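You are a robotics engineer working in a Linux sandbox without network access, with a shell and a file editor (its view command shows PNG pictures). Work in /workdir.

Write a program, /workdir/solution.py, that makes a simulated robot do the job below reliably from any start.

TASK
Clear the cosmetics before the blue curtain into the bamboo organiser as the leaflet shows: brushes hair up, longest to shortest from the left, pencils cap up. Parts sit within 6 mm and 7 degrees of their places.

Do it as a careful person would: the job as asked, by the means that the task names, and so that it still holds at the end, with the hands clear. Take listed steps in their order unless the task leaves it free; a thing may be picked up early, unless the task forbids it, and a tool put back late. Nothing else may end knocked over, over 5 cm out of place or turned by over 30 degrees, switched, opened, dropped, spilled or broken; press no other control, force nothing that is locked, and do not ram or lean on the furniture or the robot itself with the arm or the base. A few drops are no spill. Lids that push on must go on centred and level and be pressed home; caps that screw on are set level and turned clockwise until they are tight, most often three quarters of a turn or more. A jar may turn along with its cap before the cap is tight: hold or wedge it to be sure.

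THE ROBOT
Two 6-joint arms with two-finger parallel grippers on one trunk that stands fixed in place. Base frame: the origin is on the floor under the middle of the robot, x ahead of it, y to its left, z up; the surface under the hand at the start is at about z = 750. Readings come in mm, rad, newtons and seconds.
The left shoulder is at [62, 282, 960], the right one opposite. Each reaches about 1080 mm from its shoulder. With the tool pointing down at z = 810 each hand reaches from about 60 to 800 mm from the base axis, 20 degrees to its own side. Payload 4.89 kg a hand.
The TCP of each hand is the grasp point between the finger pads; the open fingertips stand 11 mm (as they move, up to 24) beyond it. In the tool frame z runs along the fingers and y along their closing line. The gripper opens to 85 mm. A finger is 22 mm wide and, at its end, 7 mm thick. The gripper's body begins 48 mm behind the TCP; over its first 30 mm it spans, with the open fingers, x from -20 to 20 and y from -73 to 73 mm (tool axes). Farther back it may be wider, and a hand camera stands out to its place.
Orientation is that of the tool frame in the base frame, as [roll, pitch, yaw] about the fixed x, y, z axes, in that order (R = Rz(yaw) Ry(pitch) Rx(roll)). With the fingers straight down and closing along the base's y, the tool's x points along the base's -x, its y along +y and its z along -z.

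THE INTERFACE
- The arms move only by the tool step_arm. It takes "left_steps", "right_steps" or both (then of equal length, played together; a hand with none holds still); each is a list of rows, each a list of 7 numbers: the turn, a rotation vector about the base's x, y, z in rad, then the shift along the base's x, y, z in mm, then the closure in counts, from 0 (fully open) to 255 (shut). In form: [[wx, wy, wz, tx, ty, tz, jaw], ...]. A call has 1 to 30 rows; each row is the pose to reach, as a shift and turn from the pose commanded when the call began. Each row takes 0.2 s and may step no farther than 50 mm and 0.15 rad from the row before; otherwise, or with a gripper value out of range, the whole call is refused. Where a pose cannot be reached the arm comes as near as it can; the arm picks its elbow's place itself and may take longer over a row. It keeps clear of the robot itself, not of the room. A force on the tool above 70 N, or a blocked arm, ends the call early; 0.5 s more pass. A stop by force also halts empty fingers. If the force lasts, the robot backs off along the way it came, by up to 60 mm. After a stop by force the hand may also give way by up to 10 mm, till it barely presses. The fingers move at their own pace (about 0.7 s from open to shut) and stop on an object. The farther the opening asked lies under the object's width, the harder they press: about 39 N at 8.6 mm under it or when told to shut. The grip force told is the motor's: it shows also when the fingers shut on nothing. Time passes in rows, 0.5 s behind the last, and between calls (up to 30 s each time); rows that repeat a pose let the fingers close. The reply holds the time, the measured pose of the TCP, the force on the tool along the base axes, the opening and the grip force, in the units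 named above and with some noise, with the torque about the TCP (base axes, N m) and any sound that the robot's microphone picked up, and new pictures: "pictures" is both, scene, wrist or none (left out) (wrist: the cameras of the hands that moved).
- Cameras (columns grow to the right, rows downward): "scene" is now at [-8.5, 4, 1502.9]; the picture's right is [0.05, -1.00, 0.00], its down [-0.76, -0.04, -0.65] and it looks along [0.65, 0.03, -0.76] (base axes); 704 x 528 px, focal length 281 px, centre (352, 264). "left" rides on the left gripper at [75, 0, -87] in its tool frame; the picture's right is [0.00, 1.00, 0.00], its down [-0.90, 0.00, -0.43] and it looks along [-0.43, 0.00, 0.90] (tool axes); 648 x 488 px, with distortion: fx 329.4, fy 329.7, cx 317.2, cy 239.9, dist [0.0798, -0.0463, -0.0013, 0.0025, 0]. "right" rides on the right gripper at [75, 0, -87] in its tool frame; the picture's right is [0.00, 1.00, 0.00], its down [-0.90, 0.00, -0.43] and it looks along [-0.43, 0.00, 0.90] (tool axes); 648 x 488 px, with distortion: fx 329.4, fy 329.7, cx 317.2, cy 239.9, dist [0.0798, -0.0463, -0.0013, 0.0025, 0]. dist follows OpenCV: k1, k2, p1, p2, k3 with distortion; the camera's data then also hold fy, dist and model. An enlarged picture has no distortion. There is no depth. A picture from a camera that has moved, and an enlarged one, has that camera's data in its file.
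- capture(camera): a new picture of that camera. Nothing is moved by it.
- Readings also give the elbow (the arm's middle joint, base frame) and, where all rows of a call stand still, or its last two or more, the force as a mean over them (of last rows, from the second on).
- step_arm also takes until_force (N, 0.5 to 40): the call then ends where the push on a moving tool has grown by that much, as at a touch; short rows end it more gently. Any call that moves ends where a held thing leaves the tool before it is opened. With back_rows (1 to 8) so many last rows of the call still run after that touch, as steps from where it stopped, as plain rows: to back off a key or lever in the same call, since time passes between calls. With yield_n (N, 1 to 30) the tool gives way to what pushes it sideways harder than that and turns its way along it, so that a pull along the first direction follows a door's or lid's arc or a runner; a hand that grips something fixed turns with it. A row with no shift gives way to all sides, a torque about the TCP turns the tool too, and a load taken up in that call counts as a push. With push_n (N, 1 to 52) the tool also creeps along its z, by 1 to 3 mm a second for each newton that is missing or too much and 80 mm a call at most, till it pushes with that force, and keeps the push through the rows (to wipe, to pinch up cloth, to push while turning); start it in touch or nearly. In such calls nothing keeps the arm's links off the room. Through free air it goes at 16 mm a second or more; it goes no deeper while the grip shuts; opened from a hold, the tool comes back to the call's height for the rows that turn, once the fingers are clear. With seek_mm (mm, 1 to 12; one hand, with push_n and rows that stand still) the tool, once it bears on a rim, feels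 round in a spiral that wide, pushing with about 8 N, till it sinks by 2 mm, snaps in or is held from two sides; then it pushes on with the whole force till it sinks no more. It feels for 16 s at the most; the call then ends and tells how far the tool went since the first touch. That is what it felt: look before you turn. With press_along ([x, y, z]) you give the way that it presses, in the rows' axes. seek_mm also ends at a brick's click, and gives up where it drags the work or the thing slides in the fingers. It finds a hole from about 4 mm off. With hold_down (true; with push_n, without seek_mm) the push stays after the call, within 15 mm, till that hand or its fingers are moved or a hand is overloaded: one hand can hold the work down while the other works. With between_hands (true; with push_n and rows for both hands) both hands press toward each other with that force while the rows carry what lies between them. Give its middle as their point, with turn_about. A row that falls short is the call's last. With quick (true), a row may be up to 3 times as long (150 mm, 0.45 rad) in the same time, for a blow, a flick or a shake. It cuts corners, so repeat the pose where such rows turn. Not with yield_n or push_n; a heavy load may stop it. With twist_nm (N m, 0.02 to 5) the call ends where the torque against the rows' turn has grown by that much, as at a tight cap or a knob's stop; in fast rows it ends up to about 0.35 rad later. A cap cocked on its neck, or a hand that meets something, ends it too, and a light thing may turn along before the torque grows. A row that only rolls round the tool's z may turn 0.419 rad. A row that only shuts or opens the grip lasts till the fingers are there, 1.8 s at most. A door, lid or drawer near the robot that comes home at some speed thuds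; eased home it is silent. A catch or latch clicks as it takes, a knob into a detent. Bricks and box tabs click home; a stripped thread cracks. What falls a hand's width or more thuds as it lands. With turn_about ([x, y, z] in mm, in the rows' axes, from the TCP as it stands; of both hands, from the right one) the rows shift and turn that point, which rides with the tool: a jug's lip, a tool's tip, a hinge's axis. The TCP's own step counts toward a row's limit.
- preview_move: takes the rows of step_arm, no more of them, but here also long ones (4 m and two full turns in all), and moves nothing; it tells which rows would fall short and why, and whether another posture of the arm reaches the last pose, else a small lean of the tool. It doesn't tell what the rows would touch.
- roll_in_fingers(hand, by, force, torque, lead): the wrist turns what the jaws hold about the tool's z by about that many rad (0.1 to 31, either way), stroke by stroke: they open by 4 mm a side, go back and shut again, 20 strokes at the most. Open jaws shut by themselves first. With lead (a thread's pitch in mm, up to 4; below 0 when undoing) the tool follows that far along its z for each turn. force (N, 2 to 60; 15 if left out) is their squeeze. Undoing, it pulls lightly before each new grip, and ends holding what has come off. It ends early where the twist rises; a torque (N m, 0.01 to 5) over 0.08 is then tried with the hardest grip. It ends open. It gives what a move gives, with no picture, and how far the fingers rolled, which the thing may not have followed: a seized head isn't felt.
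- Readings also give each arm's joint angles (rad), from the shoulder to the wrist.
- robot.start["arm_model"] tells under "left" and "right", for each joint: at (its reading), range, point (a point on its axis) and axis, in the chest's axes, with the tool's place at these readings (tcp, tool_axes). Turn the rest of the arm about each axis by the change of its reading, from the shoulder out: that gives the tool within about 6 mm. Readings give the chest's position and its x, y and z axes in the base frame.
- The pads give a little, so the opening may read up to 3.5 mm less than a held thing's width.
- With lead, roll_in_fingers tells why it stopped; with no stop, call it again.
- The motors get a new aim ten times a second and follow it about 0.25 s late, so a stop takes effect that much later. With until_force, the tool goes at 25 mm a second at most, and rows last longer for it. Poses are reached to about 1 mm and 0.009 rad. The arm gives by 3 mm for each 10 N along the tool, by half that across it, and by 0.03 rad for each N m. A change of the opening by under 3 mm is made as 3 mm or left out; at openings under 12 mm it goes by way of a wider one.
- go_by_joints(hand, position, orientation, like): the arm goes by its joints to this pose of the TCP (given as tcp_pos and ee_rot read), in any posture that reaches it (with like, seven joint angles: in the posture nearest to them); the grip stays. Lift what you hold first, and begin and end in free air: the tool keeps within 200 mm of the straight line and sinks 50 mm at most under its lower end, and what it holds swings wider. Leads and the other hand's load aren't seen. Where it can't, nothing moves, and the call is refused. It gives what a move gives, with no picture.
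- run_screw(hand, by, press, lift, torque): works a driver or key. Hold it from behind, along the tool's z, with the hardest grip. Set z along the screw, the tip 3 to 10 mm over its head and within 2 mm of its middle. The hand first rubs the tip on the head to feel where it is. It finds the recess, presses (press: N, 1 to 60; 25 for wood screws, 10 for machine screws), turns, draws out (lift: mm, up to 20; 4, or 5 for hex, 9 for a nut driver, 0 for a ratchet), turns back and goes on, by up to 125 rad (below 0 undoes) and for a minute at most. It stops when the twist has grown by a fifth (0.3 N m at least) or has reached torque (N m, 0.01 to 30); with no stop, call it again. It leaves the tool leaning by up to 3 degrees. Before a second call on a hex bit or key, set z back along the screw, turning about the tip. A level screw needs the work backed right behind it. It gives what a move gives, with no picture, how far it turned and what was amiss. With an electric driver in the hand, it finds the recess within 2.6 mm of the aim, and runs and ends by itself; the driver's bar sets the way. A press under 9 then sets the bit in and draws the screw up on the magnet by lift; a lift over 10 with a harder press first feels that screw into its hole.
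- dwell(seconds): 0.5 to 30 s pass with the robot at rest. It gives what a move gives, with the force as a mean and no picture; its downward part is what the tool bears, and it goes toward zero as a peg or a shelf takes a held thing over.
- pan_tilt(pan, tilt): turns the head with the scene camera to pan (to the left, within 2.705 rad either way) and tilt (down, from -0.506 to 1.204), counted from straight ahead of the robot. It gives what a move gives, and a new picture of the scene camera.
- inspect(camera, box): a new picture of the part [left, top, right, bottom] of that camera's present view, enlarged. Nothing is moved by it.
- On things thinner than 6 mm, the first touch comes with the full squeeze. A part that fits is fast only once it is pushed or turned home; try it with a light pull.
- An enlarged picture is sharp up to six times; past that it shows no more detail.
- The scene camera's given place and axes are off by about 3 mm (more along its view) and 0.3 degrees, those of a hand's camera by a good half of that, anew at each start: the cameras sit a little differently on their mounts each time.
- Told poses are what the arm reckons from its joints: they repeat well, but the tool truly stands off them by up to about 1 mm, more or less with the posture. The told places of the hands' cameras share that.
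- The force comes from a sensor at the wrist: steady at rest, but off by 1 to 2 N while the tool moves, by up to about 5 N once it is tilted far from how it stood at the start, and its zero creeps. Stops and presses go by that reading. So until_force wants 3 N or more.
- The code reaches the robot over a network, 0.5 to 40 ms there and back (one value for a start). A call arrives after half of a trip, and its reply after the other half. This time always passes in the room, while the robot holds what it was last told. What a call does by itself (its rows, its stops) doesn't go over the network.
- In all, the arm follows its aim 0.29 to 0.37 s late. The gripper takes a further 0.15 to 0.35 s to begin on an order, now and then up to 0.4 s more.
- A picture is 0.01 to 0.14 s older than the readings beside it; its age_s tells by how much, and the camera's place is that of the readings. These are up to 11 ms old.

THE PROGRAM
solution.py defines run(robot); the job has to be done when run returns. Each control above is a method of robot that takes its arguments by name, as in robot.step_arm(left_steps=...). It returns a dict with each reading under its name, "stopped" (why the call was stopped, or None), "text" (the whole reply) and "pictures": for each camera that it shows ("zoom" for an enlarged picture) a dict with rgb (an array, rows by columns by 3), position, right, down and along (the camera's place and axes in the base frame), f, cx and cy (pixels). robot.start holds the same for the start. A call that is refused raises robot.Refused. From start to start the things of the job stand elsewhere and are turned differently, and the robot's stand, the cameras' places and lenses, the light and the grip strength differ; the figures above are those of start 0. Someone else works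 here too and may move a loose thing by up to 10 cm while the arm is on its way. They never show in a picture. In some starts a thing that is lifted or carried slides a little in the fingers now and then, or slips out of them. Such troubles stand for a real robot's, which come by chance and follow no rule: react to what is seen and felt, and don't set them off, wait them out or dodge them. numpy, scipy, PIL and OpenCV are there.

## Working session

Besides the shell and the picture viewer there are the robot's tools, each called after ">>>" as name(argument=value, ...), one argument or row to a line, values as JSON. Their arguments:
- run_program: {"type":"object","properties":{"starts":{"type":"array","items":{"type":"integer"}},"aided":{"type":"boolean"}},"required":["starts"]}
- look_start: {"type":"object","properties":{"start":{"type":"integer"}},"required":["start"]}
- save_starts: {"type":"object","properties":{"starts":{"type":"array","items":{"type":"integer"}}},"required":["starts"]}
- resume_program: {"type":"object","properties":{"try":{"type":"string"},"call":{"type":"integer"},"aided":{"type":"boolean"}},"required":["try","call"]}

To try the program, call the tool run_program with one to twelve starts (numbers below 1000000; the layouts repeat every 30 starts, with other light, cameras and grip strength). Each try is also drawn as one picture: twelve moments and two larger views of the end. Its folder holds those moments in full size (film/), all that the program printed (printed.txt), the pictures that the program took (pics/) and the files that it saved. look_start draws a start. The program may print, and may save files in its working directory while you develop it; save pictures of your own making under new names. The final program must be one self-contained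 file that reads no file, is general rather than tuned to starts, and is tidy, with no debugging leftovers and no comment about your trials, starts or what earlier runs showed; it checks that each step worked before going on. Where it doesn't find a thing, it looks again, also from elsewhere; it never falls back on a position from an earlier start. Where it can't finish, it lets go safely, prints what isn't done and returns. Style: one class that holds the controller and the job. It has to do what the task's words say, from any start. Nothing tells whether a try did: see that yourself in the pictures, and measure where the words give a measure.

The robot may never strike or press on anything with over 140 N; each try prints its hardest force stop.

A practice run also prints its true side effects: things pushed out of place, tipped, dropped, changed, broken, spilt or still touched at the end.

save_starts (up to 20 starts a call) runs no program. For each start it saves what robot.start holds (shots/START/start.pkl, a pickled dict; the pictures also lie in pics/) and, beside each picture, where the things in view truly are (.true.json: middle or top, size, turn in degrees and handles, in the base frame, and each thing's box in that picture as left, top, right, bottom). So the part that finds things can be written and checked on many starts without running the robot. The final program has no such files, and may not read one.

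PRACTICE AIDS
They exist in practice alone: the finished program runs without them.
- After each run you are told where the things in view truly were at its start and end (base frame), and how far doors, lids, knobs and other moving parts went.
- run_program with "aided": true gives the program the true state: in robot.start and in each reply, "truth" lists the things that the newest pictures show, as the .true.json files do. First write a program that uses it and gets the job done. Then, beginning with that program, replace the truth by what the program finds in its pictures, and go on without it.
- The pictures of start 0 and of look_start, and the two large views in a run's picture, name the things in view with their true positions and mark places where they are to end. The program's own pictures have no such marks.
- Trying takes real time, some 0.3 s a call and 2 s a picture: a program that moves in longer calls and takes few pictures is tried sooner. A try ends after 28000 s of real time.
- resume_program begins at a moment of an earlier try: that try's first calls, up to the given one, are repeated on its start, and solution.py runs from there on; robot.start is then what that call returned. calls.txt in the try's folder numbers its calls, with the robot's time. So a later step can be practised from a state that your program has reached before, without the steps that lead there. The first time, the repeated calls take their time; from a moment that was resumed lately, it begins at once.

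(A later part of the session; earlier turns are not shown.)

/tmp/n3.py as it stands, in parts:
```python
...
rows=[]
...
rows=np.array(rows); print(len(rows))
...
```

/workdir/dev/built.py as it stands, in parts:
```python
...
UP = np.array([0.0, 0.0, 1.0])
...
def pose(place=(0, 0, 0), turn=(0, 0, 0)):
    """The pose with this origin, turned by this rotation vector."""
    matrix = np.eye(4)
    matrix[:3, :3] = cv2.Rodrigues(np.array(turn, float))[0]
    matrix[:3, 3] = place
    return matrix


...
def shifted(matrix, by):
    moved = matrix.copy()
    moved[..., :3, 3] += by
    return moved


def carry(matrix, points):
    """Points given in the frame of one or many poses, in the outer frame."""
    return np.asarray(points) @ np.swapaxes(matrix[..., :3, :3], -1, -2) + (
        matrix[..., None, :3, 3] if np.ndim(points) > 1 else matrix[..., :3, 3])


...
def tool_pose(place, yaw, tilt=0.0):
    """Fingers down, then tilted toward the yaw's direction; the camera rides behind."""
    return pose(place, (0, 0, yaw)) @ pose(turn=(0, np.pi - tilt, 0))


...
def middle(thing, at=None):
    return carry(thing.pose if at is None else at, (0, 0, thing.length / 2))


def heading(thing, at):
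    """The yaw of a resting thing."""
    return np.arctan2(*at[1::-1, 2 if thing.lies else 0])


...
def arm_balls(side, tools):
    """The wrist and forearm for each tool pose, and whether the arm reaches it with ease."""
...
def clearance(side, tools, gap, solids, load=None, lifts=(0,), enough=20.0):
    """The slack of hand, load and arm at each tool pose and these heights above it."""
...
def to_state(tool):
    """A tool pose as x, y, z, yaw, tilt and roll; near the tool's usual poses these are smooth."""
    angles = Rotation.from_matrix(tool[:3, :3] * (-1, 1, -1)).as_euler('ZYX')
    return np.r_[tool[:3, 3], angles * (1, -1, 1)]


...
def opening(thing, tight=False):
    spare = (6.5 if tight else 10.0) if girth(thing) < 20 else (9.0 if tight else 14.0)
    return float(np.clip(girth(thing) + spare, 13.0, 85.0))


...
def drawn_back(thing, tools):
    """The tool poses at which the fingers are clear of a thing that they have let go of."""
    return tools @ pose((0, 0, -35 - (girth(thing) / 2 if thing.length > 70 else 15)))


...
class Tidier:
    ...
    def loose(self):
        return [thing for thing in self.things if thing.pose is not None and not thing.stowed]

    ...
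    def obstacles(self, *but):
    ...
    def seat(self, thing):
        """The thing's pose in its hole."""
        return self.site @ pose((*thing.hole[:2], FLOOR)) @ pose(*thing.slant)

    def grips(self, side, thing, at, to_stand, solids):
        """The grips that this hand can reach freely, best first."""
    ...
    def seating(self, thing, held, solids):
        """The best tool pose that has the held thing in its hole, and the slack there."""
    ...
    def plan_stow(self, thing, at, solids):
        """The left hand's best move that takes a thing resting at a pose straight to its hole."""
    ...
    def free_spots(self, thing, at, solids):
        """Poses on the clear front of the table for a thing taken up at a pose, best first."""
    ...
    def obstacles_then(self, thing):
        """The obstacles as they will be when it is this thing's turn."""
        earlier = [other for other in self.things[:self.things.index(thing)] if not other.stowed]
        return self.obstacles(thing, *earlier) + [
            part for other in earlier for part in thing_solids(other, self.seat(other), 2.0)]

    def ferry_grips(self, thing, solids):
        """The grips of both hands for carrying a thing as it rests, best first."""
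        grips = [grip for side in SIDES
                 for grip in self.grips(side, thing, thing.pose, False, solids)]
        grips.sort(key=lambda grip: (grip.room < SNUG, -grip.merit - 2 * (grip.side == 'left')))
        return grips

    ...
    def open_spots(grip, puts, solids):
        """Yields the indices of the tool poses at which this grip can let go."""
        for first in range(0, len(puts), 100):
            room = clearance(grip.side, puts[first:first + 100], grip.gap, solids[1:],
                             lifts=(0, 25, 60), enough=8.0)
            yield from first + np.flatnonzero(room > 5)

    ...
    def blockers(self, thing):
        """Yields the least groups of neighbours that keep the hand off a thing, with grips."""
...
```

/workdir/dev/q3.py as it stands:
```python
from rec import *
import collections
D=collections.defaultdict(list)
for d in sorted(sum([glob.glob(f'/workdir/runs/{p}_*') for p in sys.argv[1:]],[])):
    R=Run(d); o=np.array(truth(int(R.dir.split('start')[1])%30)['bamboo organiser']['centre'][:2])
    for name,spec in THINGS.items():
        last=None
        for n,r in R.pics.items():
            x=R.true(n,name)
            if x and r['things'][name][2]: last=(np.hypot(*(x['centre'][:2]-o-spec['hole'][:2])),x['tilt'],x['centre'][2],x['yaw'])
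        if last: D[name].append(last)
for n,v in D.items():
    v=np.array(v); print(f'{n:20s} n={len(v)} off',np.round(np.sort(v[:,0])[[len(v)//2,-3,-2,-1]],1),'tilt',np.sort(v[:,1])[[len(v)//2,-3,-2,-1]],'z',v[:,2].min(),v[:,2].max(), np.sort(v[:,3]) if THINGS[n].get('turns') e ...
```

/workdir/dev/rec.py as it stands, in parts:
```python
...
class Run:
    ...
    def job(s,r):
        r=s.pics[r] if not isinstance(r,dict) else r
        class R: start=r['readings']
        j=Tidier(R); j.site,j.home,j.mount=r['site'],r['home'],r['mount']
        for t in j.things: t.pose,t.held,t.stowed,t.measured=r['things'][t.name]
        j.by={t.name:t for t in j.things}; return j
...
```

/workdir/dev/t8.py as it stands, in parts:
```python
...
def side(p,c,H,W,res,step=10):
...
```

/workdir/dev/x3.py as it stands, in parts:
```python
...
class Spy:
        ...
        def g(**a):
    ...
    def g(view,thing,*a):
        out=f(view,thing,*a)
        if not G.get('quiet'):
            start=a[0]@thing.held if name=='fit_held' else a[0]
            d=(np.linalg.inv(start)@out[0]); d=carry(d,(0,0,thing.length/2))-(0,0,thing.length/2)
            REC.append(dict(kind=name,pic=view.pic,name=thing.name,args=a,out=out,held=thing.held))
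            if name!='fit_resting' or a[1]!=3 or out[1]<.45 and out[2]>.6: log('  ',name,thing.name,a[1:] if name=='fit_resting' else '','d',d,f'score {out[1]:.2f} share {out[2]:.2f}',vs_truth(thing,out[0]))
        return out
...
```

```bash
cd /workdir; export OMP_NUM_THREADS=1; grep -E "PLAN|LEAN|LIFT_OUT|NOROUTE|LOSE|RELEASE (powder|eyeliner b)" runs/028_start196/log.txt | cut -c1-200; cat dev/k2.py; cat src/a_tables.py | sed -n 55,150p
```

```text
  67   82.0 PLAN powder brush -> ('powder brush', 'left', 'room 8.0 gap 23', array([699.2, -71.6, 777.2, -64.9, -20.5,   0. ]), None) 0.1s
  86  122.6    RELEASE powder brush foot [-0.7 -0.4 -0.8] lean [0.2 0.1]
  91  127.7 LEAN powder brush est 4.6 [ 0.5 -4.5] c [-0.2 -6.6] true 5 [ 0.9 -7.5]
  95  139.1 LIFT_OUT powder brush True w 12.5 85.3
 102  153.2    RELEASE powder brush foot [-0.3 -0.   0.1] lean [-0.2  0. ]
 107  158.2 LEAN powder brush est 3.1 [2.6 1.7] c [4.  2.4] true 2 [4.9 1.5]
 111  169.0 LIFT_OUT powder brush True w 12.5 85.3
 118  181.7    RELEASE powder brush foot [-2.  -0.3  1.7] lean [0.5 0.3]
 123  186.8 LEAN powder brush est 6.3 [-6.3  0.3] c [-6.9  0.2] true 6 [-7.1 -0.5]
 127  197.6 LIFT_OUT powder brush True w 12.5 85.3
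 134  211.3    RELEASE powder brush foot [ 0.2 -0.5  0.2] lean [-0.3  0.2]
 139  216.4 LEAN powder brush est 3.2 [2.7 1.7] c [4.2 2.2] true 2 [4.9 1.5]
 143  227.1 LIFT_OUT powder brush True w 12.5 85.3
 150  241.2    RELEASE powder brush foot [-0.7 -0.5  0.2] lean [-0.   0.2]
 155  246.4 LEAN powder brush est 8.2 [-8.2  0.9] c [-8.2  2. ] true 8 [-8.1  0.5]
 155  246.4 LIFT_OUT powder brush False w 20.0 85.3
 155  246.4 PLAN eyeliner brush -> ('eyeliner brush', 'left', 'room 6.5 gap 16', array([684.7, 150.9, 777.2, 137.6, -28.5,   0. ]), None) 0.1s
 172  281.9    RELEASE eyeliner brush foot [0.4 0.  0.4] lean [-0.2 -0.1]
 177  286.6 LEAN eyeliner brush est 3.6 [-2.2 -2.8] c [-3.1 -3.8] true 4 [-2.3 -4.5]
 177  286.6 PLAN eyebrow brush -> ('eyebrow brush', 'left', 'room 8.0 gap 21', array([744.7,  69.4, 774.9,   5.3,   0. ,  -0. ]), array([646.9, -27.1, 755.6])) 0.3s
 192  313.1 PLAN eyebrow brush -> ('eyebrow brush', 'left', 'room 8.0 gap 21', array([655. , -31.8, 777.2, -29.8, -28.5,   0. ]), None) 0.2s
 211  349.1 PLAN blush brush -> ('blush brush', 'right', 'room 8.0 gap 25', array([ 804.1, -235.3,  774.9,  -19.6,   -0. ,    0. ]), array([646.9, -27.1, 757. ])) 0.2s
 227  380.6 PLAN blush brush -> ('blush brush', 'left', 'room 8.0 gap 25', array([657.3, -33.1, 777.2, -29.8, -28.5,   0. ]), None) 0.2s
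 248  422.9 PLAN lip brush -> ('lip brush', 'left', 'room 8.0 gap 17', array([ 665.5, -243.8,  774.9,  -19.8,    0. ,    0. ]), array([646.9, -27.1, 753.4])) 0.1s
 264  451.3 PLAN lip brush -> ('lip brush', 'left', 'room 8.0 gap 17', array([662.1, -35.9, 777.2, -29.8, -28.5,   0. ]), None) 0.2s
 283  486.0 PLAN eyeshadow brush -> ('eyeshadow brush', 'left', 'room 8.0 gap 20', array([778.8, 130.4, 774.9, -24.3,   0. ,   0. ]), array([666.9, 172.9, 754.8])) 0.2s
 298  511.9 PLAN eyeshadow brush -> ('eyeshadow brush', 'left', 'room 8.0 gap 20', array([690.1, 159.5, 777.2, -29.8, -28.5,   0. ]), None) 0.3s
 316  544.5 PLAN lip balm -> ('lip balm', 'left', 'room 8.0 gap 24', array([648.1, 122.5, 777.2,  -5.7, -28.5,   0. ]), None) 0.1s
 336  579.9 PLAN eyeliner pen -> ('eyeliner pen', 'left', 'room 8.0 gap 18', array([ 604.8, -142.8,  777.2,  166.2,  -28.5,    0. ]), None) 0.1s
 357  624.5 PLAN eyebrow pencil -> ('eyebrow pencil', 'left', 'room 5.1 gap 19', array([772.7, 202.3, 774.9, -18.6,  -0. ,   0. ]), array([626.9,  97.9, 754.7])) 0.2s
 372  650.3 PLAN eyebrow pencil -> ('eyebrow pencil', 'left', 'room 8.0 gap 19', array([595.6,  97.9, 777.2, 179.1, -28.5,   0. ]), None) 0.0s
 392  691.4 PLAN lip liner -> ('lip liner', 'left', 'room 8.0 gap 18', array([708. ,  46.6, 777.2,   8.1, -20.5,   0. ]), None) 0.0s
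 410  724.6 PLAN toner bottle -> None 23.9s
 410  724.6 PLAN toner bottle -> None 23.6s
 410  724.6 PLAN lotion pump bottle -> ('lotion pump bottle', 'left', 'room 8.0 gap 64', array([ 699.7, -339. ,  841. ,    0. ,   59.8,    0. ]), None) 0.0s
 432  802.6 PLAN lotion pump bottle -> ('lotion pump bottle', 'left', 'room 5.6 gap 64', array([705.4, 484. , 846.6, -19.9,  59.8,  -0. ]), None) 0.0s
 451  834.5 PLAN toner bottle -> None 43.7s
 451  834.5 PLAN toner bottle -> None 46.3s
 451  834.5 PLAN face cream jar -> ('face cream jar', 'left', 'room 6.8 gap 85', array([795.4, -19.4, 790. , -49.7,  -0. ,   0. ]), None) 0.1s
 469  901.0 PLAN cleansing balm jar -> ('cleansing balm jar', 'left', 'room 8.0 gap 85', array([796.7, -92.2, 786. ,  29.8,   0. ,  -0. ]), None) 0.1s
 488  937.9 PLAN face powder jar -> ('face powder jar', 'left', 'room 8.0 gap 75', array([ 775.3, -164.8,  787. ,    0. ,   14.2,    0. ]), None) 0.0s
 506  973.6 PLAN foundation bottle -> ('foundation bottle', 'left', 'room 8.0 gap 48', array([791.1,  33.7, 792. ,   8. ,   0. ,  -0. ]), None) 0.0s
 527 1011.0 PLAN toner bottle -> None 43.5s
 527 1011.0 PLAN toner bottle -> None 43.1s
 527 1011.0 PLAN toner bottle -> None 42.2s
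 527 1011.0 PLAN toner bottle -> None 42.9s
from lib import *
import time
import pickle
FAILS=[]
_r=Tidier.route
def route(s,side,a,b,load=None,gap=None):
    g=s.readings[side+'_grip_width']
    o=_r(s,side,a,b,(g,gap or g),load); return o
Tidier.route=route
_l=Tidier.low_route
def low(s,side,ends,gap,load):
    t0=time.time(); o=_l(s,side,ends,gap,load); dt=time.time()-t0
    if o is None: FAILS.append(dict(name=load.name,ok=False,dt=dt)); return o
    T=trace(o[1:-1],10,.05); B=placed_balls(T@load.held,thing_balls(load)); sol=s.obstacles(load)
    sh=B.copy(); sh[...,2]=TABLE+48; loose=[p for t in s.loose() if t is not load for p in thing_solids(t,t.pose)]
    FAILS.append(dict(name=load.name,ok=True,dt=dt,way=B[...,:3].mean(1),over=(slack(sh,loose)<0).sum()*10 if loose else 0,edge=B[...,0].mean(1).min()-s.home[0,3]-EDGE,top=(B[...,2]-B[...,3]).min(1).max()-TABLE,
       room=clearance(side,T,gap,sol,placed_balls(load.held[None],thing_balls(load))[0]).min()))
    return o
Tidier.low_route=low
def setup(s):
    T,o=true_things(s)
    class R: start={'left_grip_width':85.,'right_grip_width':85.}
    j=Tidier(R); j.home=pose(o); j.site=pose(o)
    for t in j.things:
        t.pose=T[t.name].pose if t.name in T else resting_pose(t,o[0]+88,o[1]-274,np.radians(-21))
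    return j,o
def simulate(j,o,V=False):
    log=[]; t0=time.time(); worst=0; n=0
    home={h:tool_pose(PARKED[h],0) for h in SIDES}; cur=dict(home)
    for t in j.things:
        for k in range(9):
            t1=time.time(); m=j.next_move(t); worst=max(worst,time.time()-t1)
            if not m: log.append(f'!!{t.name}'); t.pose=j.seat(t); t.stowed=True; break
            th,g,spot=m[:3]; held=np.linalg.inv(g.tool)@th.pose; sol=j.obstacles(th); load=placed_balls(held[None],thing_balls(th))[0]
            tag=''; oth=OTHER[g.side]; n+=1
            if cur[oth] is not home[oth]:
                if j.route(oth,cur[oth],home[oth]) is None: tag+='(NOPARK)'
                cur[oth]=home[oth]
            ab=shifted(g.tool,look_height(th)*UP)
            if j.route(g.side,cur[g.side],ab,gap=85 if clearance(g.side,ab,85,j.obstacles())[0]>3 else g.gap) is None: tag+='(NOWAY)'
            j.readings[g.side+'_grip_width']=girth(th)
            if spot is None:
                end,room=j.seating(th,held,sol); goal=shifted(end,(th.depth+18)*UP)
            else: end=spot@np.linalg.inv(held); goal=shifted(end,20*UP)
            th.held=held; r=j.route(g.side,g.tool,goal,th); th.held=None
            if r is None: tag+='(NOCARRY)'
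            nm=''.join(w[:4] for w in th.name.split()[:2]); j.readings[g.side+'_grip_width']=opening(th,True)
            cur[g.side]=shifted(end,60*UP) if spot is not None else end@pose((0,0,-35-(girth(th)/2 if th.length>70 else 15)))
            if spot is None:
                if V or tag or g.room<2: log.append(f'{nm}:{g.room:.0f}{tag}'+(f'[{to_state(g.tool)[3]:.1f},{to_state(g.tool)[4]:.1f}>{to_state(end)[3]:.1f} z{r[1][2] if r else 0:.0f}]' if V else ''))
                th.pose=end@held; th.stowed=True; break
            if V or tag or g.room<2 or th is not t: log.append(f'{"*" if th is not t else ""}{nm}~{g.side[0]}{g.room:.0f}{tag}'+(f'{(middle(th,spot)-o)[:2].round()}' if V else ''))
            th.pose=spot
        else: log.append('LOOP'); t.pose=j.seat(t); t.stowed=True
    return f'{time.time()-t0:.0f}s/{worst:.0f} n{n} '+' '.join(log)
def one(s):
    j,o=setup(s); FAILS.clear(); r=f'{s} {o[:2]} '+simulate(j,o,len(sys.argv)>1); r+=' | nolane '+str([f['name'] for f in FAILS if not f['ok']])+' over '+str([(f['name'][:10],int(f['over'])) for f in FAILS if f['ok'] and f['over']])+' edge %.0f dt %.1f'%(min(f['edge'] for f in FAILS if f['ok']),np.mean([f['dt'] for f in FAILS])); pickle.dump((o,FAILS),open(f'/workdir/dev/routes/{s}.pkl','wb')); return r
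if __name__=='__main__':
    from multiprocessing import Pool
    for r in Pool(2).imap(one,[int(a) for a in sys.argv[1:]] or range(30)): print(r,flush=True)
# Points on the table over which the hands search, from the organiser's middle.
STATIONS = ((60, -290, 750), (90, -510, 750), (70, -730, 750))

# Where to try in turn, from the middle of a hole, if a thing meets the rim.
NUDGES = ((0, 0, 0), (2, 0, 0), (-2, 0, 0), (0, 2, 0), (0, -2, 0))

# The things in the leaflet's order.
#   parts    its shape from the foot up: (upper end, lower radius, upper radius, tint)
#   looks    the same for what a camera makes out of it, where that differs
#   square   whether its section is square; lobes: the depth of a three-lobed lid's waves
#   hole     x and y from the organiser's middle, the height of the rim, and the radius
#   rest     the height of its axis at foot and top when it lies; without this, it stands
#   grip     the stretch of its length that may be held
#   seam     where a pencil's cap begins; ferrule: where a black brush's bright band begins
#   nozzle   the reach and the height of a pump's nozzle
#   turns    how many equal turns about its axis fit the leaflet, where the leaflet shows one
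#   slant    the shift and turn from upright in which it is let go, so that it settles best
#   lean     how far a brush that is slack in its hole may lean before it is set in anew
THINGS = {
    'powder brush': dict(
        parts=[(89, 2.8, 6.6, 'mint'), (120.5, 6.6, 6.1, 'mint'), (158.5, 5.8, 5.8, 'teal'),
               (184, 8.5, 10.0, 'tan')],
        hole=(77, 4, 816, 7.8), rest=(2.8, 11.4), grip=(90, 140),
        slant=((2.6, 1.1, 0), (-0.008, 0.019, 0)), lean=0.044),
    'eyeliner brush': dict(
        parts=[(90, 1.3, 2.8, 'black'), (131, 2.8, 2.7, 'black'), (162.5, 2.7, 1.9, 'metal'),
               (173, 1.9, 1.5, None)],
        hole=(77, -27, 816, 4.6), rest=(1.5, 3.8), grip=(78, 135), ferrule=131,
        slant=((0.6, 0, 0), (0, 0.02, 0)), lean=0.09),
    'eyebrow brush': dict(
        parts=[(119.5, 5.7, 5.7, 'blue'), (159.5, 5.2, 3.2, 'blue'), (169, 3.0, 3.0, None)],
        hole=(77, -58, 816, 7.2), rest=(5.6, 5.6), grip=(78, 112)),
    'blush brush': dict(
        parts=[(90, 6.4, 7.1, 'white'), (127, 6.7, 7.5, 'plum'), (162, 9.5, 10.5, 'black')],
        hole=(77, -89, 816, 8.5), rest=(6.3, 7.7), grip=(78, 112)),
    'lip brush': dict(
        parts=[(71, 1.7, 3.5, 'black'), (100.5, 3.5, 3.3, 'black'), (139.5, 3.3, 3.3, 'metal'),
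               (151, 3.0, 2.5, None)],
        hole=(77, -120, 816, 5.3), rest=(3.0, 3.8), grip=(76, 122), ferrule=100.5,
        slant=((0.5, 0, 0), (0, 0.02, 0))),
    'eyeshadow brush': dict(
        parts=[(58, 2.2, 4.8, 'black'), (76.5, 4.8, 4.4, 'black'), (120.5, 4.7, 4.7, 'metal'),
               (131, 4.5, 4.0, None)],
        hole=(77, -151, 816, 6.5), rest=(4.8, 4.8), grip=(76, 104), ferrule=76.5,
        slant=((0.2, 0, 0), (0, 0.017, 0))),
    'lip balm': dict(
        parts=[(44, 6.9, 6.9, 'mint'), (77, 6.9, 6.9, 'mint')], square=True,
        hole=(26, -5, 796, 9.4), rest=(7.0, 7.0), grip=(56, 64), seam=44, turns=4),
    'eyeliner pen': dict(
        parts=[(104, 4.2, 4.2, 'black')],
        hole=(26, -55, 796, 5.8), rest=(4.2, 4.2), grip=(56, 84), seam=73),
    'eyebrow pencil': dict(
        parts=[(82, 4.7, 4.7, 'plum')],
        hole=(26, -115, 796, 6.5), rest=(4.7, 4.7), grip=(56, 68), seam=57.5),
    'lip liner': dict(
        parts=[(89, 4.2, 4.2, 'metal')],
        hole=(26, -138, 796, 6.5), rest=(4.2, 4.2), grip=(56, 72), seam=62.5),
    'toner bottle': dict(
        parts=[(130, 24.7, 24.7, 'sky'), (171, 25.3, 25.3, 'sky')],
        hole=(52, 134, 790, 26.2), grip=(96, 116)),
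    'lotion pump bottle': dict(
        parts=[(114, 25.0, 25.0, 'sky'), (119, 25.0, 22.5, 'sky'), (124.5, 22.5, 17.0, 'sky'),
               (143, 17.0, 17.0, 'sky'), (154, 4.5, 4.5, None), (165, 10.0, 10.0, 'white')],
        hole=(52, 64, 790, 26.6), grip=(88, 104), nozzle=(36, 159.3), turns=1,
        slant=((0, 0, 0), (0, 0, -0.022))),
    'face cream jar': dict(
        parts=[(31, 35.0, 35.0, 'lilac'), (49, 36.3, 36.3, None)],
        hole=(-50, 122, 768, 36.5), grip=(40, 44)),
    'cleansing balm jar': dict(
        parts=[(28, 30.7, 30.7, 'teal'), (42, 37.0, 36.9, 'aqua'), (47, 36.9, 33.5, 'aqua'),
               (53, 33.5, 16.0, 'aqua')], lobes=0.037,
        hole=(-50, 30, 768, 33.5), grip=(36, 40)),
    'face powder jar': dict(
        parts=[(46.5, 30.6, 30.6, 'white')],
        hole=(-50, -56.5, 768, 32.5), grip=(37, 41)),
    'foundation bottle': dict(
        parts=[(43, 17.0, 17.0, None), (64, 11.3, 11.3, None)], square=True,
        looks=[(10.5, 0.1, 0.1, None), (35.5, 12.4, 12.4, 'tan'), (42, 12.4, 11.3, 'tan'),
               (64, 11.3, 11.3, None)],
        hole=(-50, -132.5, 768, 25.0), grip=(42, 46), turns=1),
}

# Colours as ranges of (brightness, red, blue, purple), in log units against the bare table.
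# Black is told by its contrast with what lies around it.
ANY = (-9, 9)
TINTS = {
    'metal': ((0.45, 9), (-0.25, 9), (-0.12, 9), (-0.05, 9)),
    'plum': ((-0.4, 0.85), (-0.1, 9), (-0.05, 9), (0.13, 9)),
    'white': ((0.85, 9), (-0.12, 0.06), (-0.1, 0.1), ANY),
    'lilac': ((0.5, 9), (-0.1, 0.06), (0.06, 0.25), ANY),
    'tan': ((0.0, 9), (0.02, 9), (-9, -0.11), ANY),
    'mint': ((0.75, 9), (-0.32, -0.17), (-0.16, 0.01), ANY),
    'teal': ((0.0, 1.2), (-9, -0.33), (-0.2, 0.18), ANY),
    'aqua': ((0.5, 9), (-9, -0.36), (-0.1, 0.3), ANY),
    'sky': ((0.55, 9), (-0.52, -0.26), (0.12, 0.3), ANY),
    'blue': ((0.0, 9), (-9, -0.6), (0.28, 9), ANY),
```

```bash
cd /workdir; for r in runs/02[5-8]_*; do echo "$(basename $r): $(grep -E 'LEAN powder|LIFT_OUT powder brush False' $r/log.txt | sed -E 's/.*LEAN powder brush est/|/; s/.*LIFT_OUT.*/ LIFTFAIL/' | tr -s ' ' | tr '\n' ' ')"; done; echo; for r in runs/02[5-8]_*; do echo "$(basename $r): $(grep -E 'LEAN eyel|LIFT_OUT eyeliner brush False' $r/log.txt | sed -E 's/.*LEAN eyeliner brush est/|/; s/.*LIFT_OUT.*/ LIFTFAIL/' | tr -s ' ' | tr '\n' ' ')"; done; cd dev; python3 q3.py 028
```

```text
025_start150: | 5.4 [ 0. -5.4] c [-0.3 -7.2] true 6 [ 1.1 -7.2] | 1.5 [1.5 0.2] c [3.7 2.6] true 2 [5.1 2.8] 
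025_start151: | 2.2 [2.2 0.3] c [4.5 1.9] true 2 [4.2 2. ] 
025_start152: | 9.5 [-9.3 -1.9] c [-9.4 -1.4] true 8 [-7.7 3.4] | 3.1 [3.1 0.5] c [5. 1.1] true 3 [5.3 1.4] | 1.4 [1.3 0.5] c [3.7 2.1] true 1 [4.3 2.4] 
025_start153: | 2.2 [ 2.1 -0.2] c [4.9 2.1] true 2 [4.4 1.8] 
025_start154: | 1.7 [1.7 0.2] c [4.2 1.9] true 2 [3.7 2.7] 
025_start155: | 2.4 [ 2.3 -0.5] c [4.7 0.8] true 2 [5. 1.1] 
025_start156: | 2.6 [2.6 0.1] c [4.9 1.6] true 2 [6.1 1.8] | 2.8 [2.6 0.9] c [5. 1.4] true 3 [6.1 1.8] | 1.1 [1. 0.6] c [4.4 1.5] true 1 [5.1 1.8] 
025_start157: | 1.5 [1.5 0.1] c [4.5 1.6] true 1 [3.7 2.1] 
025_start158: | 1.9 [ 1.9 -0.3] c [4.5 1.2] true 2 [5.2 1.2] 
025_start159: | 8.9 [-8.9 0.5] c [-7.5 1.9] true 8 [-7.1 1.6] | 3.0 [3. 0.3] c [5.6 1.8] true 3 [5.9 2.6] | 2.0 [ 2. -0.2] c [5.1 1.4] true 2 [5.9 1.6] 
025_start160: | 2.6 [2.6 0.2] c [4.3 1.4] true 2 [4.7 2. ] | 2.2 [ 2.2 -0.1] c [4.8 2.1] true 2 [4.7 2. ] 
025_start161: | 1.7 [ 1.7 -0.1] c [4.6 1.8] true 1 [3.9 1.9] 
026_start162: 
026_start163: 
026_start164: 
026_start165: 
027_start164: 
027_start166: 
028_start192: | 3.1 [2.8 1.2] c [4.6 1.7] true 2 [4.5 2.2] | 1.2 [0.9 0.8] c [3.1 1.5] true 0 [2.5 1.2] 
028_start193: | 7.2 [-7. -1.5] c [-5. -0.3] true 6 [-5.4 0.7]  LIFTFAIL 
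028_start194: | 2.6 [2.6 0.4] c [5.1 2.1] true 3 [4.8 1.4] | 2.3 [2. 1.] c [3.8 3. ] true 2 [3.8 2.4] 
028_start195: | 6.3 [-5.7 2.7] c [-6.3 2.2] true 6 [-5.2 3.1] | 2.3 [ 2.1 -0.7] c [5.3 1. ] true 2 [5.8 2.1] 
028_start196: | 4.6 [ 0.5 -4.5] c [-0.2 -6.6] true 5 [ 0.9 -7.5] | 3.1 [2.6 1.7] c [4. 2.4] true 2 [4.9 1.5] | 6.3 [-6.3 0.3] c [-6.9 0.2] true 6 [-7.1 -0.5] | 3.2 [2.7 1.7] c [4.2 2.2] true 2 [4.9 1.5] | 8.2 [-8.2 0.9] c [-8.2 2. ] true 8 [-8.1 0.5]  LIFTFAIL 
028_start197: | 2.4 [2.4 0.1] c [4.9 1.6] true 2 [4.3 1.6] 
028_start198: | 2.1 [ 2.1 -0.1] c [4.6 1.2] true 2 [5.1 0.8] 
028_start199: | 4.8 [ 1.2 -4.7] c [ 0.1 -6.6] true 5 [ 2.1 -8. ] | 2.5 [2.4 0.6] c [4.4 2.4] true 2 [5.1 1. ] 
028_start200: | 2.6 [ 2.6 -0.5] c [5.1 1.4] true 3 [5.1 0.8] | 2.2 [2.1 0.8] c [4.3 2.7] true 2 [4.1 1.8] 
028_start201: | 2.2 [ 2. -1.] c [4.2 0.4] true 2 [6. 0.3] 
028_start202: | 2.6 [2.3 1.1] c [3.8 2.9] true 2 [3.7 2.2] | 2.1 [2. 0.7] c [3.9 2.8] true 2 [3.7 1.2] 
028_start203: | 1.8 [1.3 1.1] c [4.3 1.8] true 2 [4.2 2.6] 

025_start150: | 1.9 [ 1.9 -0. ] c [3.6 0. ] true 2 [ 4.1 -0.2] 
025_start151: | 1.4 [ 1.4 -0.1] c [3.6 0. ] true 1 [2.2 0. ] 
025_start152: | 2.6 [ 2.5 -0.5] c [ 3.8 -0.3] true 2 [ 4.3 -0.6] 
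025_start153: | 2.7 [ 1.5 -2.2] c [ 4.5 -1.7] true 3 [ 3.4 -2.2] 
025_start154: | 3.9 [-2.8 -2.8] c [-1.8 -3.4] true 4 [-2.2 -3.3] 
025_start155: | 2.8 [2.7 0.7] c [3.1 0.1] true 1 [3. 0.1] 
025_start156: | 3.8 [ 3.3 -1.8] c [ 4.6 -2.3] true 4 [ 5.1 -2.2] 
025_start157: | 3.4 [3.3 0.4] c [4.8 0.1] true 3 [3.7 0.1] 
025_start158: | 2.7 [2.4 1.3] c [3.8 1.6] true 2 [4.1 1.2] 
025_start159: | 5.4 [-0.7 5.4] c [0.1 5. ] true 5 [1. 5.6] | 2.7 [ 2.6 -0.2] c [ 4. -1.1] true 2 [ 4. -0.4] 
025_start160: | 3.1 [2. 2.4] c [3.3 2.6] true 4 [3.7 2. ] 
025_start161: | 3.8 [-2.6 2.7] c [-1.9 4.1] true 4 [-3.1 2.9] 
026_start162: 
026_start163: 
026_start164: 
026_start165: 
027_start164: 
027_start166: 
028_start192: | 1.3 [1.3 0. ] c [ 3.5 -0.1] true 1 [2.5 0.2] 
028_start193: | 0.9 [ 0.8 -0.5] c [ 4. -0.2] true 1 [ 2.5 -0.3] 
028_start194: | 4.5 [-0.1 -4.5] c [-0.1 -4.4] true 4 [-0.2 -5.6] 
028_start195: | 5.8 [1.9 5.5] c [2.4 5. ] true 5 [2.6 6.1]  LIFTFAIL 
028_start196: | 3.6 [-2.2 -2.8] c [-3.1 -3.8] true 4 [-2.3 -4.5] 
028_start197: | 3.1 [ 0.3 -3. ] c [ 1.3 -3.9] true 3 [ 0.3 -3.4] 
028_start198: | 2.4 [ 2.3 -0.4] c [3.9 0.5] true 2 [ 4.2 -0.2] 
028_start199: | 3.7 [-3.6 -0.9] c [-4.6 -0.2] true 4 [-2.9 -1. ] 
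028_start200: | 1.7 [ 1.6 -0.4] c [3.7 1. ] true 1 [ 3. -0.2] 
028_start201: | 2.9 [2.7 0.9] c [3.1 0.4] true 2 [5. 0.3] 
028_start202: | 4.3 [ 0.1 -4.3] c [ 0. -4.5] true 5 [-0.3 -5.8] 
028_start203: | 4.5 [-0.7 4.4] c [0.6 4.6] true 4 [0.2 4.6] 
powder brush         n=12 off [5.  5.1 5.4 8.2] tilt [2. 2. 3. 9.] z 846.0 847.0 
eyeliner brush       n=12 off [4.1 5.  5.  6.1] tilt [4. 5. 5. 6.] z 842.0 842.0 
eyebrow brush        n=12 off [1.  1.4 1.4 1.4] tilt [0. 0. 0. 0.] z 841.0 841.0 
blush brush          n=12 off [1.  1.4 1.4 2.2] tilt [0. 0. 0. 0.] z 837.0 837.0 
lip brush            n=12 off [3.2 3.6 3.6 4.1] tilt [3. 4. 4. 5.] z 831.0 831.0 
eyeshadow brush      n=3 off [2.2 2.2 2.2 2.2] tilt [4. 3. 4. 4.] z 820.0 821.0 
lip balm             n=12 off [1.  1.  1.4 2.2] tilt [0. 0. 0. 0.] z 792.0 792.0 [-180. -180. -180. -179. -179. -172. -171.  176.  180.  180.  180.  180.]
eyeliner pen         n=12 off [1.4 1.4 1.4 2.8] tilt [0. 0. 0. 0.] z 806.0 806.0 
eyebrow pencil       n=12 off [1.  1.4 1.4 2.2] tilt [0. 0. 0. 0.] z 795.0 795.0 
lip liner            n=12 off [1.  1.4 1.4 1.4] tilt [0. 0. 0. 0.] z 798.0 798.0 
toner bottle         n=11 off [1.  1.4 2.2 2.2] tilt [0. 0. 0. 0.] z 833.0 833.0 
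lotion pump bottle   n=12 off [1.4 2.  2.2 2.2] tilt [0. 0. 0. 0.] z 828.0 828.0 [-94. -92. -91. -91. -90. -89. -88. -88. -87. -87. -87. -86.]
face cream jar       n=12 off [1.4 2.  2.  3.2] tilt [0. 0. 0. 0.] z 776.0 776.0 
cleansing balm jar   n=12 off [1.  1.4 2.2 2.2] tilt [0. 0. 0. 0.] z 773.0 773.0 
face powder jar      n=12 off [1.1 1.1 1.5 1.8] tilt [0. 0. 0. 0.] z 775.0 775.0 
foundation bottle    n=12 off [1.1 1.5 1.5 2.5] tilt [0. 0. 0. 0.] z 783.0 783.0 [-91. -90. -90. -90. -90. -90. -90. -90. -90. -90. -90. -90.]
```

```bash
cd /workdir; export OMP_NUM_THREADS=1; cat > dev/l1.py <<'E'
from rec import *
for run,n,name in (('028_start193',513,'powder brush'),('028_start195',140,'eyeliner brush'),('028_start196',155,'powder brush')):
    R=Run(run); rel=[r for r in R.rec if r['kind']=='release' and r['name']==name and r['n']<n][-1]
    pl=[r for r in R.rec if r['kind']=='plan' and r['n']==n][0]; j=R.job(pl); t=j.by[name]
    held=np.linalg.inv(rel['tool'])@rel['pose']
    tool=t.pose@np.linalg.inv(held); gap=opening(t,True); h=t.depth+18
    print(run,'release tool',to_state(rel['tool'])*[1,1,1,57,57,57],'now',to_state(tool)*[1,1,1,57,57,57],'site',j.site[:3,3])
    for s in j.obstacles(t):
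        c=[clearance('left',shifted(tool,l*UP),gap,[s])[0] for l in (0,h/2,h)]
        if min(c)<6: print('   ',s.centre-j.site[:3,3],s.half,np.array(c))
    print('  back',clearance('left',drawn_back(t,tool),gap,j.obstacles()), arm_balls('left',np.array([tool,drawn_back(t,tool)]))[1])
E
cd dev; python3 l1.py; grep -n "" ../runs/028_start195/log.txt | sed -n '/RELEASE eyeliner brush/,/LIFT_OUT/p' | cut -c1-200 | tail -12
```

```text
028_start193 release tool [575.3  322.3  864.4    0.83  57.    -0.72] now [564.48 318.43 858.72  -3.45  65.6    4.34] site [512.44 314.28  -0.21]
  back [20.] [ True  True]
028_start195 release tool [619.5  381.9  903.4   19.47  59.22   0.77] now [620.63 393.28 903.68  27.14  56.33  -8.12] site [561.26 416.52  -0.29]
    [ 84.06   4.76 895.39] [ 5.8  5.8 19. ] [ 1.42 12.89 20.  ]
    [ 85.01   4.43 920.75] [9.25 9.25 6.38] [ 9.51  3.27 20.  ]
    [ 85.48   4.27 933.49] [10.   10.    6.38] [20.   -2.26 20.  ]
  back [20.] [ True  True]
028_start196 release tool [719.   424.2  858.6    1.8   65.27  -1.52] now [705.69 424.63 854.26   3.83  74.47  -3.68] site [657.11 417.87  -0.38]
    [  99.82 -199.99  625.38] [ 500. 1000.  125.] [-4.82 20.   20.  ]
  back [6.12] [ True  True]
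124: 135  200.9    RELEASE eyeliner brush foot [-0.1 -0.5  0. ] lean [-0.1 -0. ]
125: 135  200.9 INSERT eyeliner brush True w 12.8 85.2
126: 137  202.3    fit_leaning eyeliner brush  d [-0.1  4.6 -0.3] score 0.81 share 0.83 true-est [2.1 1.8 0.1] tilt 5 yaw -161.0
127: 140  205.4    fit_leaning eyeliner brush  d [ 2.   0.  -0.1] score 0.86 share 0.56 true-est [0.2 1.1 0.2] tilt 5 yaw -161.0
128: 140  205.4 WITHDRAW eyeliner brush None w 12.8 85.2
129: 140  205.4 LEAN eyeliner brush est 5.8 [1.9 5.5] c [2.4 5. ] true 5 [2.6 6.1]
130: 140  205.4 LIFT_OUT eyeliner brush False w 12.8 85.2
```

```bash
cd /workdir; export OMP_NUM_THREADS=1; cat > dev/l2.py <<'E'
from rec import *
import time
R=Run('028_start196')
for n in (410,527):
    pl=[r for r in R.rec if r['kind']=='plan' and r['n']==n][0]; j=R.job(pl); t=j.by['toner bottle']
    print(n,'site',j.site[:3,3],'toner',t.pose[:3,3],[(o.name,middle(o)) for o in j.loose()])
    sol=j.obstacles(t); g=j.ferry_grips(t,sol)
    print(len(g),[(x.side,round(x.room,1),(to_state(x.tool)[2:5]*[1,57,57]).round()) for x in g[:8]])
    spots=j.free_spots(t,t.pose,sol); print(len(spots))
    later=j.obstacles_then(t)
    for sp in spots[:60:12]:
        t0=time.time(); m=j.plan_stow(t,sp,later); gs=j.grips('left',t,sp,True,later)
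        print(sp[:2,3],m and m.room,len(gs),[round(j.seating(t,np.linalg.inv(x.tool)@sp,later)[1],1) for x in gs[:6]],time.time()-t0)
    for x in g[:3]:
        puts=np.array(spots)@np.linalg.inv(t.pose)@x.tool; print(len(list(j.open_spots(x,puts,sol))))
E
cd dev; python3 l2.py; grep "PLAN" ../runs/027_start166/log.txt | cut -c1-200
```

```text
410 site [657.11 417.87  -0.38] toner [ 783.82 -359.54  750.  ] [('toner bottle', array([ 783.82, -359.54,  835.5 ])), ('lotion pump bottle', array([ 704.93, -339.02,  832.5 ])), ('face cream jar', array([795.41, -19.45, 774.5 ])), ('cleansing balm jar', array([796.66, -92.19, 776.5 ])), ('face powder jar', array([ 775.29, -164.79,  773.25])), ('foundation bottle', array([791.09,  33.74, 782.  ]))]
0 []
1656
[626.93  97.88] 3.1163203147125387 66 [np.float64(3.1), np.float64(3.1), np.float64(3.1), np.float64(3.1), np.float64(3.1), np.float64(3.1)] 0.3826463222503662
[606.93  97.88] 3.1163203147125387 68 [np.float64(3.1), np.float64(3.1), np.float64(3.1), np.float64(3.1), np.float64(3.1), np.float64(3.1)] 0.3652620315551758
[626.93  72.88] 3.1163203147125387 59 [np.float64(3.1), np.float64(3.1), np.float64(3.1), np.float64(3.1), np.float64(3.1), np.float64(3.1)] 0.3216118812561035
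[666.93  72.88] 3.1163203147125387 57 [np.float64(3.1), np.float64(3.1), np.float64(3.1), np.float64(3.1), np.float64(3.1), np.float64(3.1)] 0.3601217269897461
[646.93  97.88] 3.1163203147125387 64 [np.float64(3.1), np.float64(3.1), np.float64(3.1), np.float64(3.1), np.float64(3.1), np.float64(3.1)] 0.28282809257507324
527 site [657.11 417.87  -0.38] toner [ 783.82 -359.54  750.  ] [('toner bottle', array([ 783.82, -359.54,  835.5 ]))]
45 [('left', np.float64(8.0), array([849., -30.,  60.])), ('left', np.float64(8.0), array([849., -40.,  60.])), ('left', np.float64(8.0), array([849., -50.,  60.])), ('left', np.float64(8.0), array([849., -60.,  60.])), ('left', np.float64(8.0), array([848., -40.,  71.])), ('left', np.float64(8.0), array([848., -50.,  71.])), ('left', np.float64(8.0), array([848., -60.,  71.])), ('left', np.float64(8.0), array([869., -30.,  60.]))]
1836
[626.93  97.88] None 66 [np.float64(-14.2), np.float64(-14.2), np.float64(-14.2), np.float64(-14.2), np.float64(-14.2), np.float64(-14.2)] 0.525414228439331
[606.93  97.88] None 68 [np.float64(-14.2), np.float64(-14.2), np.float64(-14.2), np.float64(-14.2), np.float64(-14.2), np.float64(-14.2)] 0.6298398971557617
[626.93  72.88] None 59 [np.float64(-14.2), np.float64(-14.2), np.float64(-14.2), np.float64(-14.2), np.float64(-14.2), np.float64(-14.2)] 0.6031160354614258
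[666.93  72.88] None 56 [np.float64(-14.2), np.float64(-14.2), np.float64(-14.2), np.float64(-14.2), np.float64(-14.2), np.float64(-14.2)] 0.4513387680053711
[646.93  97.88] None 64 [np.float64(-14.2), np.float64(-14.2), np.float64(-14.2), np.float64(-14.2), np.float64(-14.2), np.float64(-14.2)] 0.6965644359588623
747
765
747
  67   81.9 PLAN toner bottle -> ('lotion pump bottle', 'left', 'room 8.0 gap 64', array([ 699.2, -340.8,  841. ,    0. ,   59.8,    0. ]), array([606.7, -27.4, 832.5])) 0.4s
  85  112.1 PLAN toner bottle -> ('lotion pump bottle', 'left', 'room 8.0 gap 64', array([ 700. , -338.4,  841. ,  -29.8,   59.8,    0. ]), array([606.7, -27.4, 832.5])) 0.4s
 103  145.9 PLAN toner bottle -> ('toner bottle', 'right', 'room 8.0 gap 65', array([ 778.4, -359.5,  849. ,    0. ,   59.8,    0. ]), array([586.7,  72.6, 835.5])) 0.2s
 128  196.8 PLAN toner bottle -> ('toner bottle', 'left', 'room 8.0 gap 65', array([577.5,  68.4, 849. ,   0. ,  59.8,   0. ]), None) 0.0s
 151  246.0 PLAN toner bottle -> ('toner bottle', 'left', 'room 8.0 gap 65', array([579.8,  71.7, 849. ,   0. ,  59.8,   0. ]), None) 0.0s
 169  284.3 PLAN lotion pump bottle -> ('lotion pump bottle', 'left', 'room 8.0 gap 64', array([605.6, -31.4, 841. ,  89.5,  59.8,   0. ]), None) 0.0s
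 191  330.9 PLAN lotion pump bottle -> ('lotion pump bottle', 'left', 'room 8.0 gap 64', array([703.9, 478.9, 846.9,  39.8,  59.8,   0. ]), None) 0.0s
```

```bash
cd /workdir; export OMP_NUM_THREADS=1; cat > dev/l2.py <<'E'
from rec import *
import time
R=Run('028_start196')
pl=[r for r in R.rec if r['kind']=='plan' and r['n']==410][0]; j=R.job(pl); t=j.by['toner bottle']; lo=j.by['lotion pump bottle']
print('heading',np.degrees(heading(lo,lo.pose)))
for grp,g in j.blockers(t): print([o.name for o in grp],g.side,g.room,to_state(g.tool))
later=j.obstacles_then(lo)
# which headings of the grip against the nozzle can be seated
for a in range(-90,91,15):
  row=[]
  for tilt in (1.05,1.25):
    for s in lo.grip:
      tool=tool_pose(carry(j.seat(lo),(0,0,s)),np.radians(a),tilt)@pose((0,0,-6))
      row.append(round(j.seating(lo,np.linalg.inv(tool)@j.seat(lo),later)[1],1))
  print(a,row)
sol=j.obstacles(lo); g=j.ferry_grips(lo,sol)
print(len(g),[(x.side[0],round(x.room),*(to_state(x.tool)[3:5]*57.3).round()) for x in g[:40]])
p=j.by['powder brush']; print(p.pose)
p.pose=j.seat(p); later=j.obstacles_then(lo)
for a in range(-90,91,15):
  row=[]
  for tilt in (1.05,1.25):
    for s in lo.grip:
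      tool=tool_pose(carry(j.seat(lo),(0,0,s)),np.radians(a),tilt)@pose((0,0,-6))
      row.append(round(j.seating(lo,np.linalg.inv(tool)@j.seat(lo),later)[1],1))
  print(a,row)
E
cd dev; python3 l2.py | sed 's/np.float64//g'
```

```text
heading 23.38636110239518
['lotion pump bottle'] left 8.0 [ 779.32 -356.93  848.99   -0.52    1.05    0.  ]
-90 [(-57.0), (-52.6), (-74.1), (-66.1)]
-75 [(-38.9), (-37.8), (-46.9), (-42.1)]
-60 [(-31.6), (-32.3), (-99.0), (-99.0)]
-45 [(-34.2), (-30.1), (-99.0), (-99.0)]
-30 [(-27.8), (-26.0), (-27.6), (-27.2)]
-15 [(-19.7), (-19.7), (-18.0), (-18.0)]
0 [(-6.3), (-6.3), (-3.3), (-3.3)]
15 [(-2.3), (-5.3), (-0.4), (-1.0)]
30 [(-12.7), (-15.3), (-9.4), (-13.8)]
45 [(-16.2), (-16.2), (-15.9), (-15.5)]
60 [(-17.8), (-16.0), (-99.0), (-99.0)]
75 [(-99.0), (-99.0), (-99.0), (-99.0)]
90 [(-99.0), (-99.0), (-99.0), (-99.0)]
50 [('l', 8, (0.0), (60.0)), ('l', 8, (-10.0), (60.0)), ('l', 8, (-20.0), (60.0)), ('l', 8, (-30.0), (60.0)), ('l', 8, (-40.0), (60.0)), ('l', 8, (0.0), (60.0)), ('l', 8, (-10.0), (60.0)), ('l', 8, (-20.0), (60.0)), ('l', 6, (-100.0), (60.0)), ('l', 8, (-30.0), (60.0)), ('l', 8, (-10.0), (72.0)), ('l', 8, (-20.0), (72.0)), ('l', 8, (-30.0), (72.0)), ('r', 8, (0.0), (60.0)), ('r', 8, (10.0), (60.0)), ('r', 8, (-10.0), (60.0)), ('r', 8, (-20.0), (60.0)), ('r', 8, (20.0), (60.0)), ('r', 8, (30.0), (60.0)), ('r', 8, (-30.0), (60.0)), ('r', 8, (40.0), (60.0)), ('r', 8, (-40.0), (60.0)), ('r', 8, (50.0), (60.0)), ('r', 8, (60.0), (60.0)), ('r', 7, (70.0), (60.0)), ('r', 8, (0.0), (60.0)), ('r', 8, (10.0), (60.0)), ('r', 8, (-10.0), (60.0)), ('r', 8, (30.0), (72.0)), ('r', 8, (20.0), (60.0)), ('r', 8, (-20.0), (60.0)), ('r', 8, (-40.0), (72.0)), ('r', 8, (40.0), (72.0)), ('r', 6, (-100.0), (60.0)), ('r', 8, (30.0), (60.0)), ('r', 8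, (-30.0), (60.0)), ('r', 8, (50.0), (72.0)), ('r', 8, (40.0), (60.0)), ('r', 8, (50.0), (60.0)), ('r', 8, (0.0), (72.0))]
[[  0.99  -0.    -0.14 738.95]
 [  0.01   1.     0.02 423.03]
 [  0.14  -0.02   0.99 755.62]
 [  0.     0.     0.     1.  ]]
-90 [(-57.0), (-52.6), (-74.1), (-66.1)]
-75 [(-38.9), (-37.8), (-46.9), (-42.1)]
-60 [(-31.6), (-32.3), (-99.0), (-99.0)]
-45 [(-34.2), (-30.1), (-99.0), (-99.0)]
-30 [(-27.8), (-26.0), (-27.6), (-27.2)]
-15 [(-19.7), (-19.7), (-18.0), (-18.0)]
0 [(-6.3), (-6.3), (-3.3), (-3.3)]
15 [(-0.8), (-0.8), (-0.4), (-0.4)]
30 [(3.7), (3.7), (1.6), (4.4)]
45 [(-6.6), (-8.6), (-4.3), (-5.8)]
60 [(-14.5), (-15.6), (-99.0), (-99.0)]
75 [(-99.0), (-99.0), (-99.0), (-99.0)]
90 [(-99.0), (-99.0), (-99.0), (-99.0)]
```

```bash
cd /workdir; export OMP_NUM_THREADS=1; cat > dev/l3.py <<'E'
from rec import *
import time
for d in sorted(glob.glob('/workdir/runs/02[58]_*')):
    R=Run(d); out=[]
    for name in ('toner bottle','lotion pump bottle'):
        pl=[r for r in R.rec if r['kind']=='plan' and r['name']==name][0]; j=R.job(pl); lo=j.by[name]
        later=[s for s in j.obstacles(*j.loose())]; rows=[]
        for a in range(-10,51,5):
            rows.append(max(clearance('left',tool_pose(carry(j.seat(lo),(0,0,s)),np.radians(a),tilt)@pose((0,0,-6)),opening(lo,True),later,lifts=(0,20,52))[0] for tilt in (1.05,1.25) for s in lo.grip))
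        out.append(np.round(rows).astype(int))
    print(d[-8:],*out)
E
cd dev; python3 l3.py
```

```text
start150 [-24 -22 -19 -16 -12  -8  -3   0   1   2   4   6   7] [-11  -7  -2   1   1   2   3   5   7   3  -1  -6 -10]
start151 [-24 -21 -19 -15 -11  -7  -3   0   1   2   4   6   8] [-13  -8  -3  -1  -1  -1   0   2   4   5   0  -4 -10]
start152 [-24 -22 -19 -15 -12  -8  -3   0   1   2   4   6   7] [-10  -5   0   2   2   2   4   6   7   4  -1  -9 -12]
start153 [-23 -21 -19 -15 -11  -7  -3   0   1   3   4   6   8] [-11  -6  -1   0   0   0   2   3   5   5   0  -4  -8]
start154 [-23 -21 -19 -16 -12  -8  -3   0   1   3   4   6   7] [-11  -6  -1   1   1   1   3   4   6   4  -1  -8 -11]
start155 [-24 -22 -19 -15 -12  -8  -3   0   1   2   4   6   7] [-12  -7  -2  -1  -1  -1   1   2   4   5   1  -4  -9]
start156 [-24 -22 -19 -15 -12  -8  -3   0   1   2   4   6   7] [-11  -6  -1   1   1   1   3   4   6   3  -1  -6  -9]
start157 [-24 -22 -19 -15 -12  -8  -3   0   1   2   4   6   7] [-12  -7  -2  -1  -1   0   1   3   5   4   0  -5  -9]
start158 [-24 -22 -19 -15 -11  -8  -3  -1   0   2   4   5   7] [-11  -6  -1   1   1   1   2   4   6   4   0  -5  -8]
start159 [-24 -22 -19 -15 -12  -8  -3   0   1   2   4   6   7] [-10  -5   0   1   1   2   3   5   7   5   1  -4  -8]
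start160 [-23 -21 -19 -15 -12  -8  -3   0   1   3   4   6   8] [-13  -8  -2  -1  -2  -1   0   2   4   5   1  -4  -9]
start161 [-23 -21 -19 -15 -11  -7  -3   0   1   3   4   6   8] [-12  -7  -2  -1  -1  -1   1   2   4   4   0  -5 -10]
start192 [-24 -22 -19 -15 -12  -8  -3   0   1   2   4   6   7] [-12  -7  -1  -1  -1   0   1   3   5   2  -2  -7 -10]
start193 [-24 -22 -19 -15 -11  -7  -3   0   1   2   4   6   7] [-13  -8  -3  -1  -1  -1   1  -4  -9 -11 -12 -15 -16]
start194 [-23 -21 -19 -15 -12  -8  -3   0   1   3   4   6   8] [-11  -6  -1   0   1   1   2   4   6   4  -1  -5 -12]
start195 [-24 -22 -18 -15 -11  -7  -3  -1   1   2   4   6   7] [-12  -7  -2   1   1   1   2   4   6   6   1  -3  -7]
start196 [-24 -22 -18 -14 -11  -7  -3  -1   0   2   4   5   5] [  8   7   6   5   2   1  -4  -9 -11 -13 -15 -16 -15]
start197 [-23 -21 -19 -15 -11  -7  -3   0   1   3   4   6   8] [-11  -6  -1   0   0   1   2   4   5   6   1  -4  -8]
start198 [-24 -22 -19 -16 -12  -8  -3   0   1   2   4   6   7] [-11  -6  -1   2   2   2   3   5   7   5   0  -7 -10]
start199 [-24 -22 -19 -16 -12  -8  -3   0   1   2   4   6   7] [-12  -7  -2   0   0   1   2   4   6   5   1  -4  -9]
start200 [-24 -22 -19 -15 -11  -7  -3   0   1   2   4   6   8] [-12  -7  -2  -1  -1   0   1   3   5   5   0  -5  -9]
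start201 [-24 -22 -19 -15 -12  -8  -3   0   1   2   4   6   7] [-13  -8  -3  -1  -1   0   1   3   5   4   0  -4  -8]
start202 [-24 -22 -19 -15 -12  -8  -3   0   1   2   4   6   7] [-12  -8  -2   1   0   1   2   4   6   4   0  -5 -12]
start203 [-24 -22 -19 -15 -12  -8  -3   0   1   2   4   6   7] [-11  -6  -1   0   0   1   2   4   6   4  -1  -6  -9]
```

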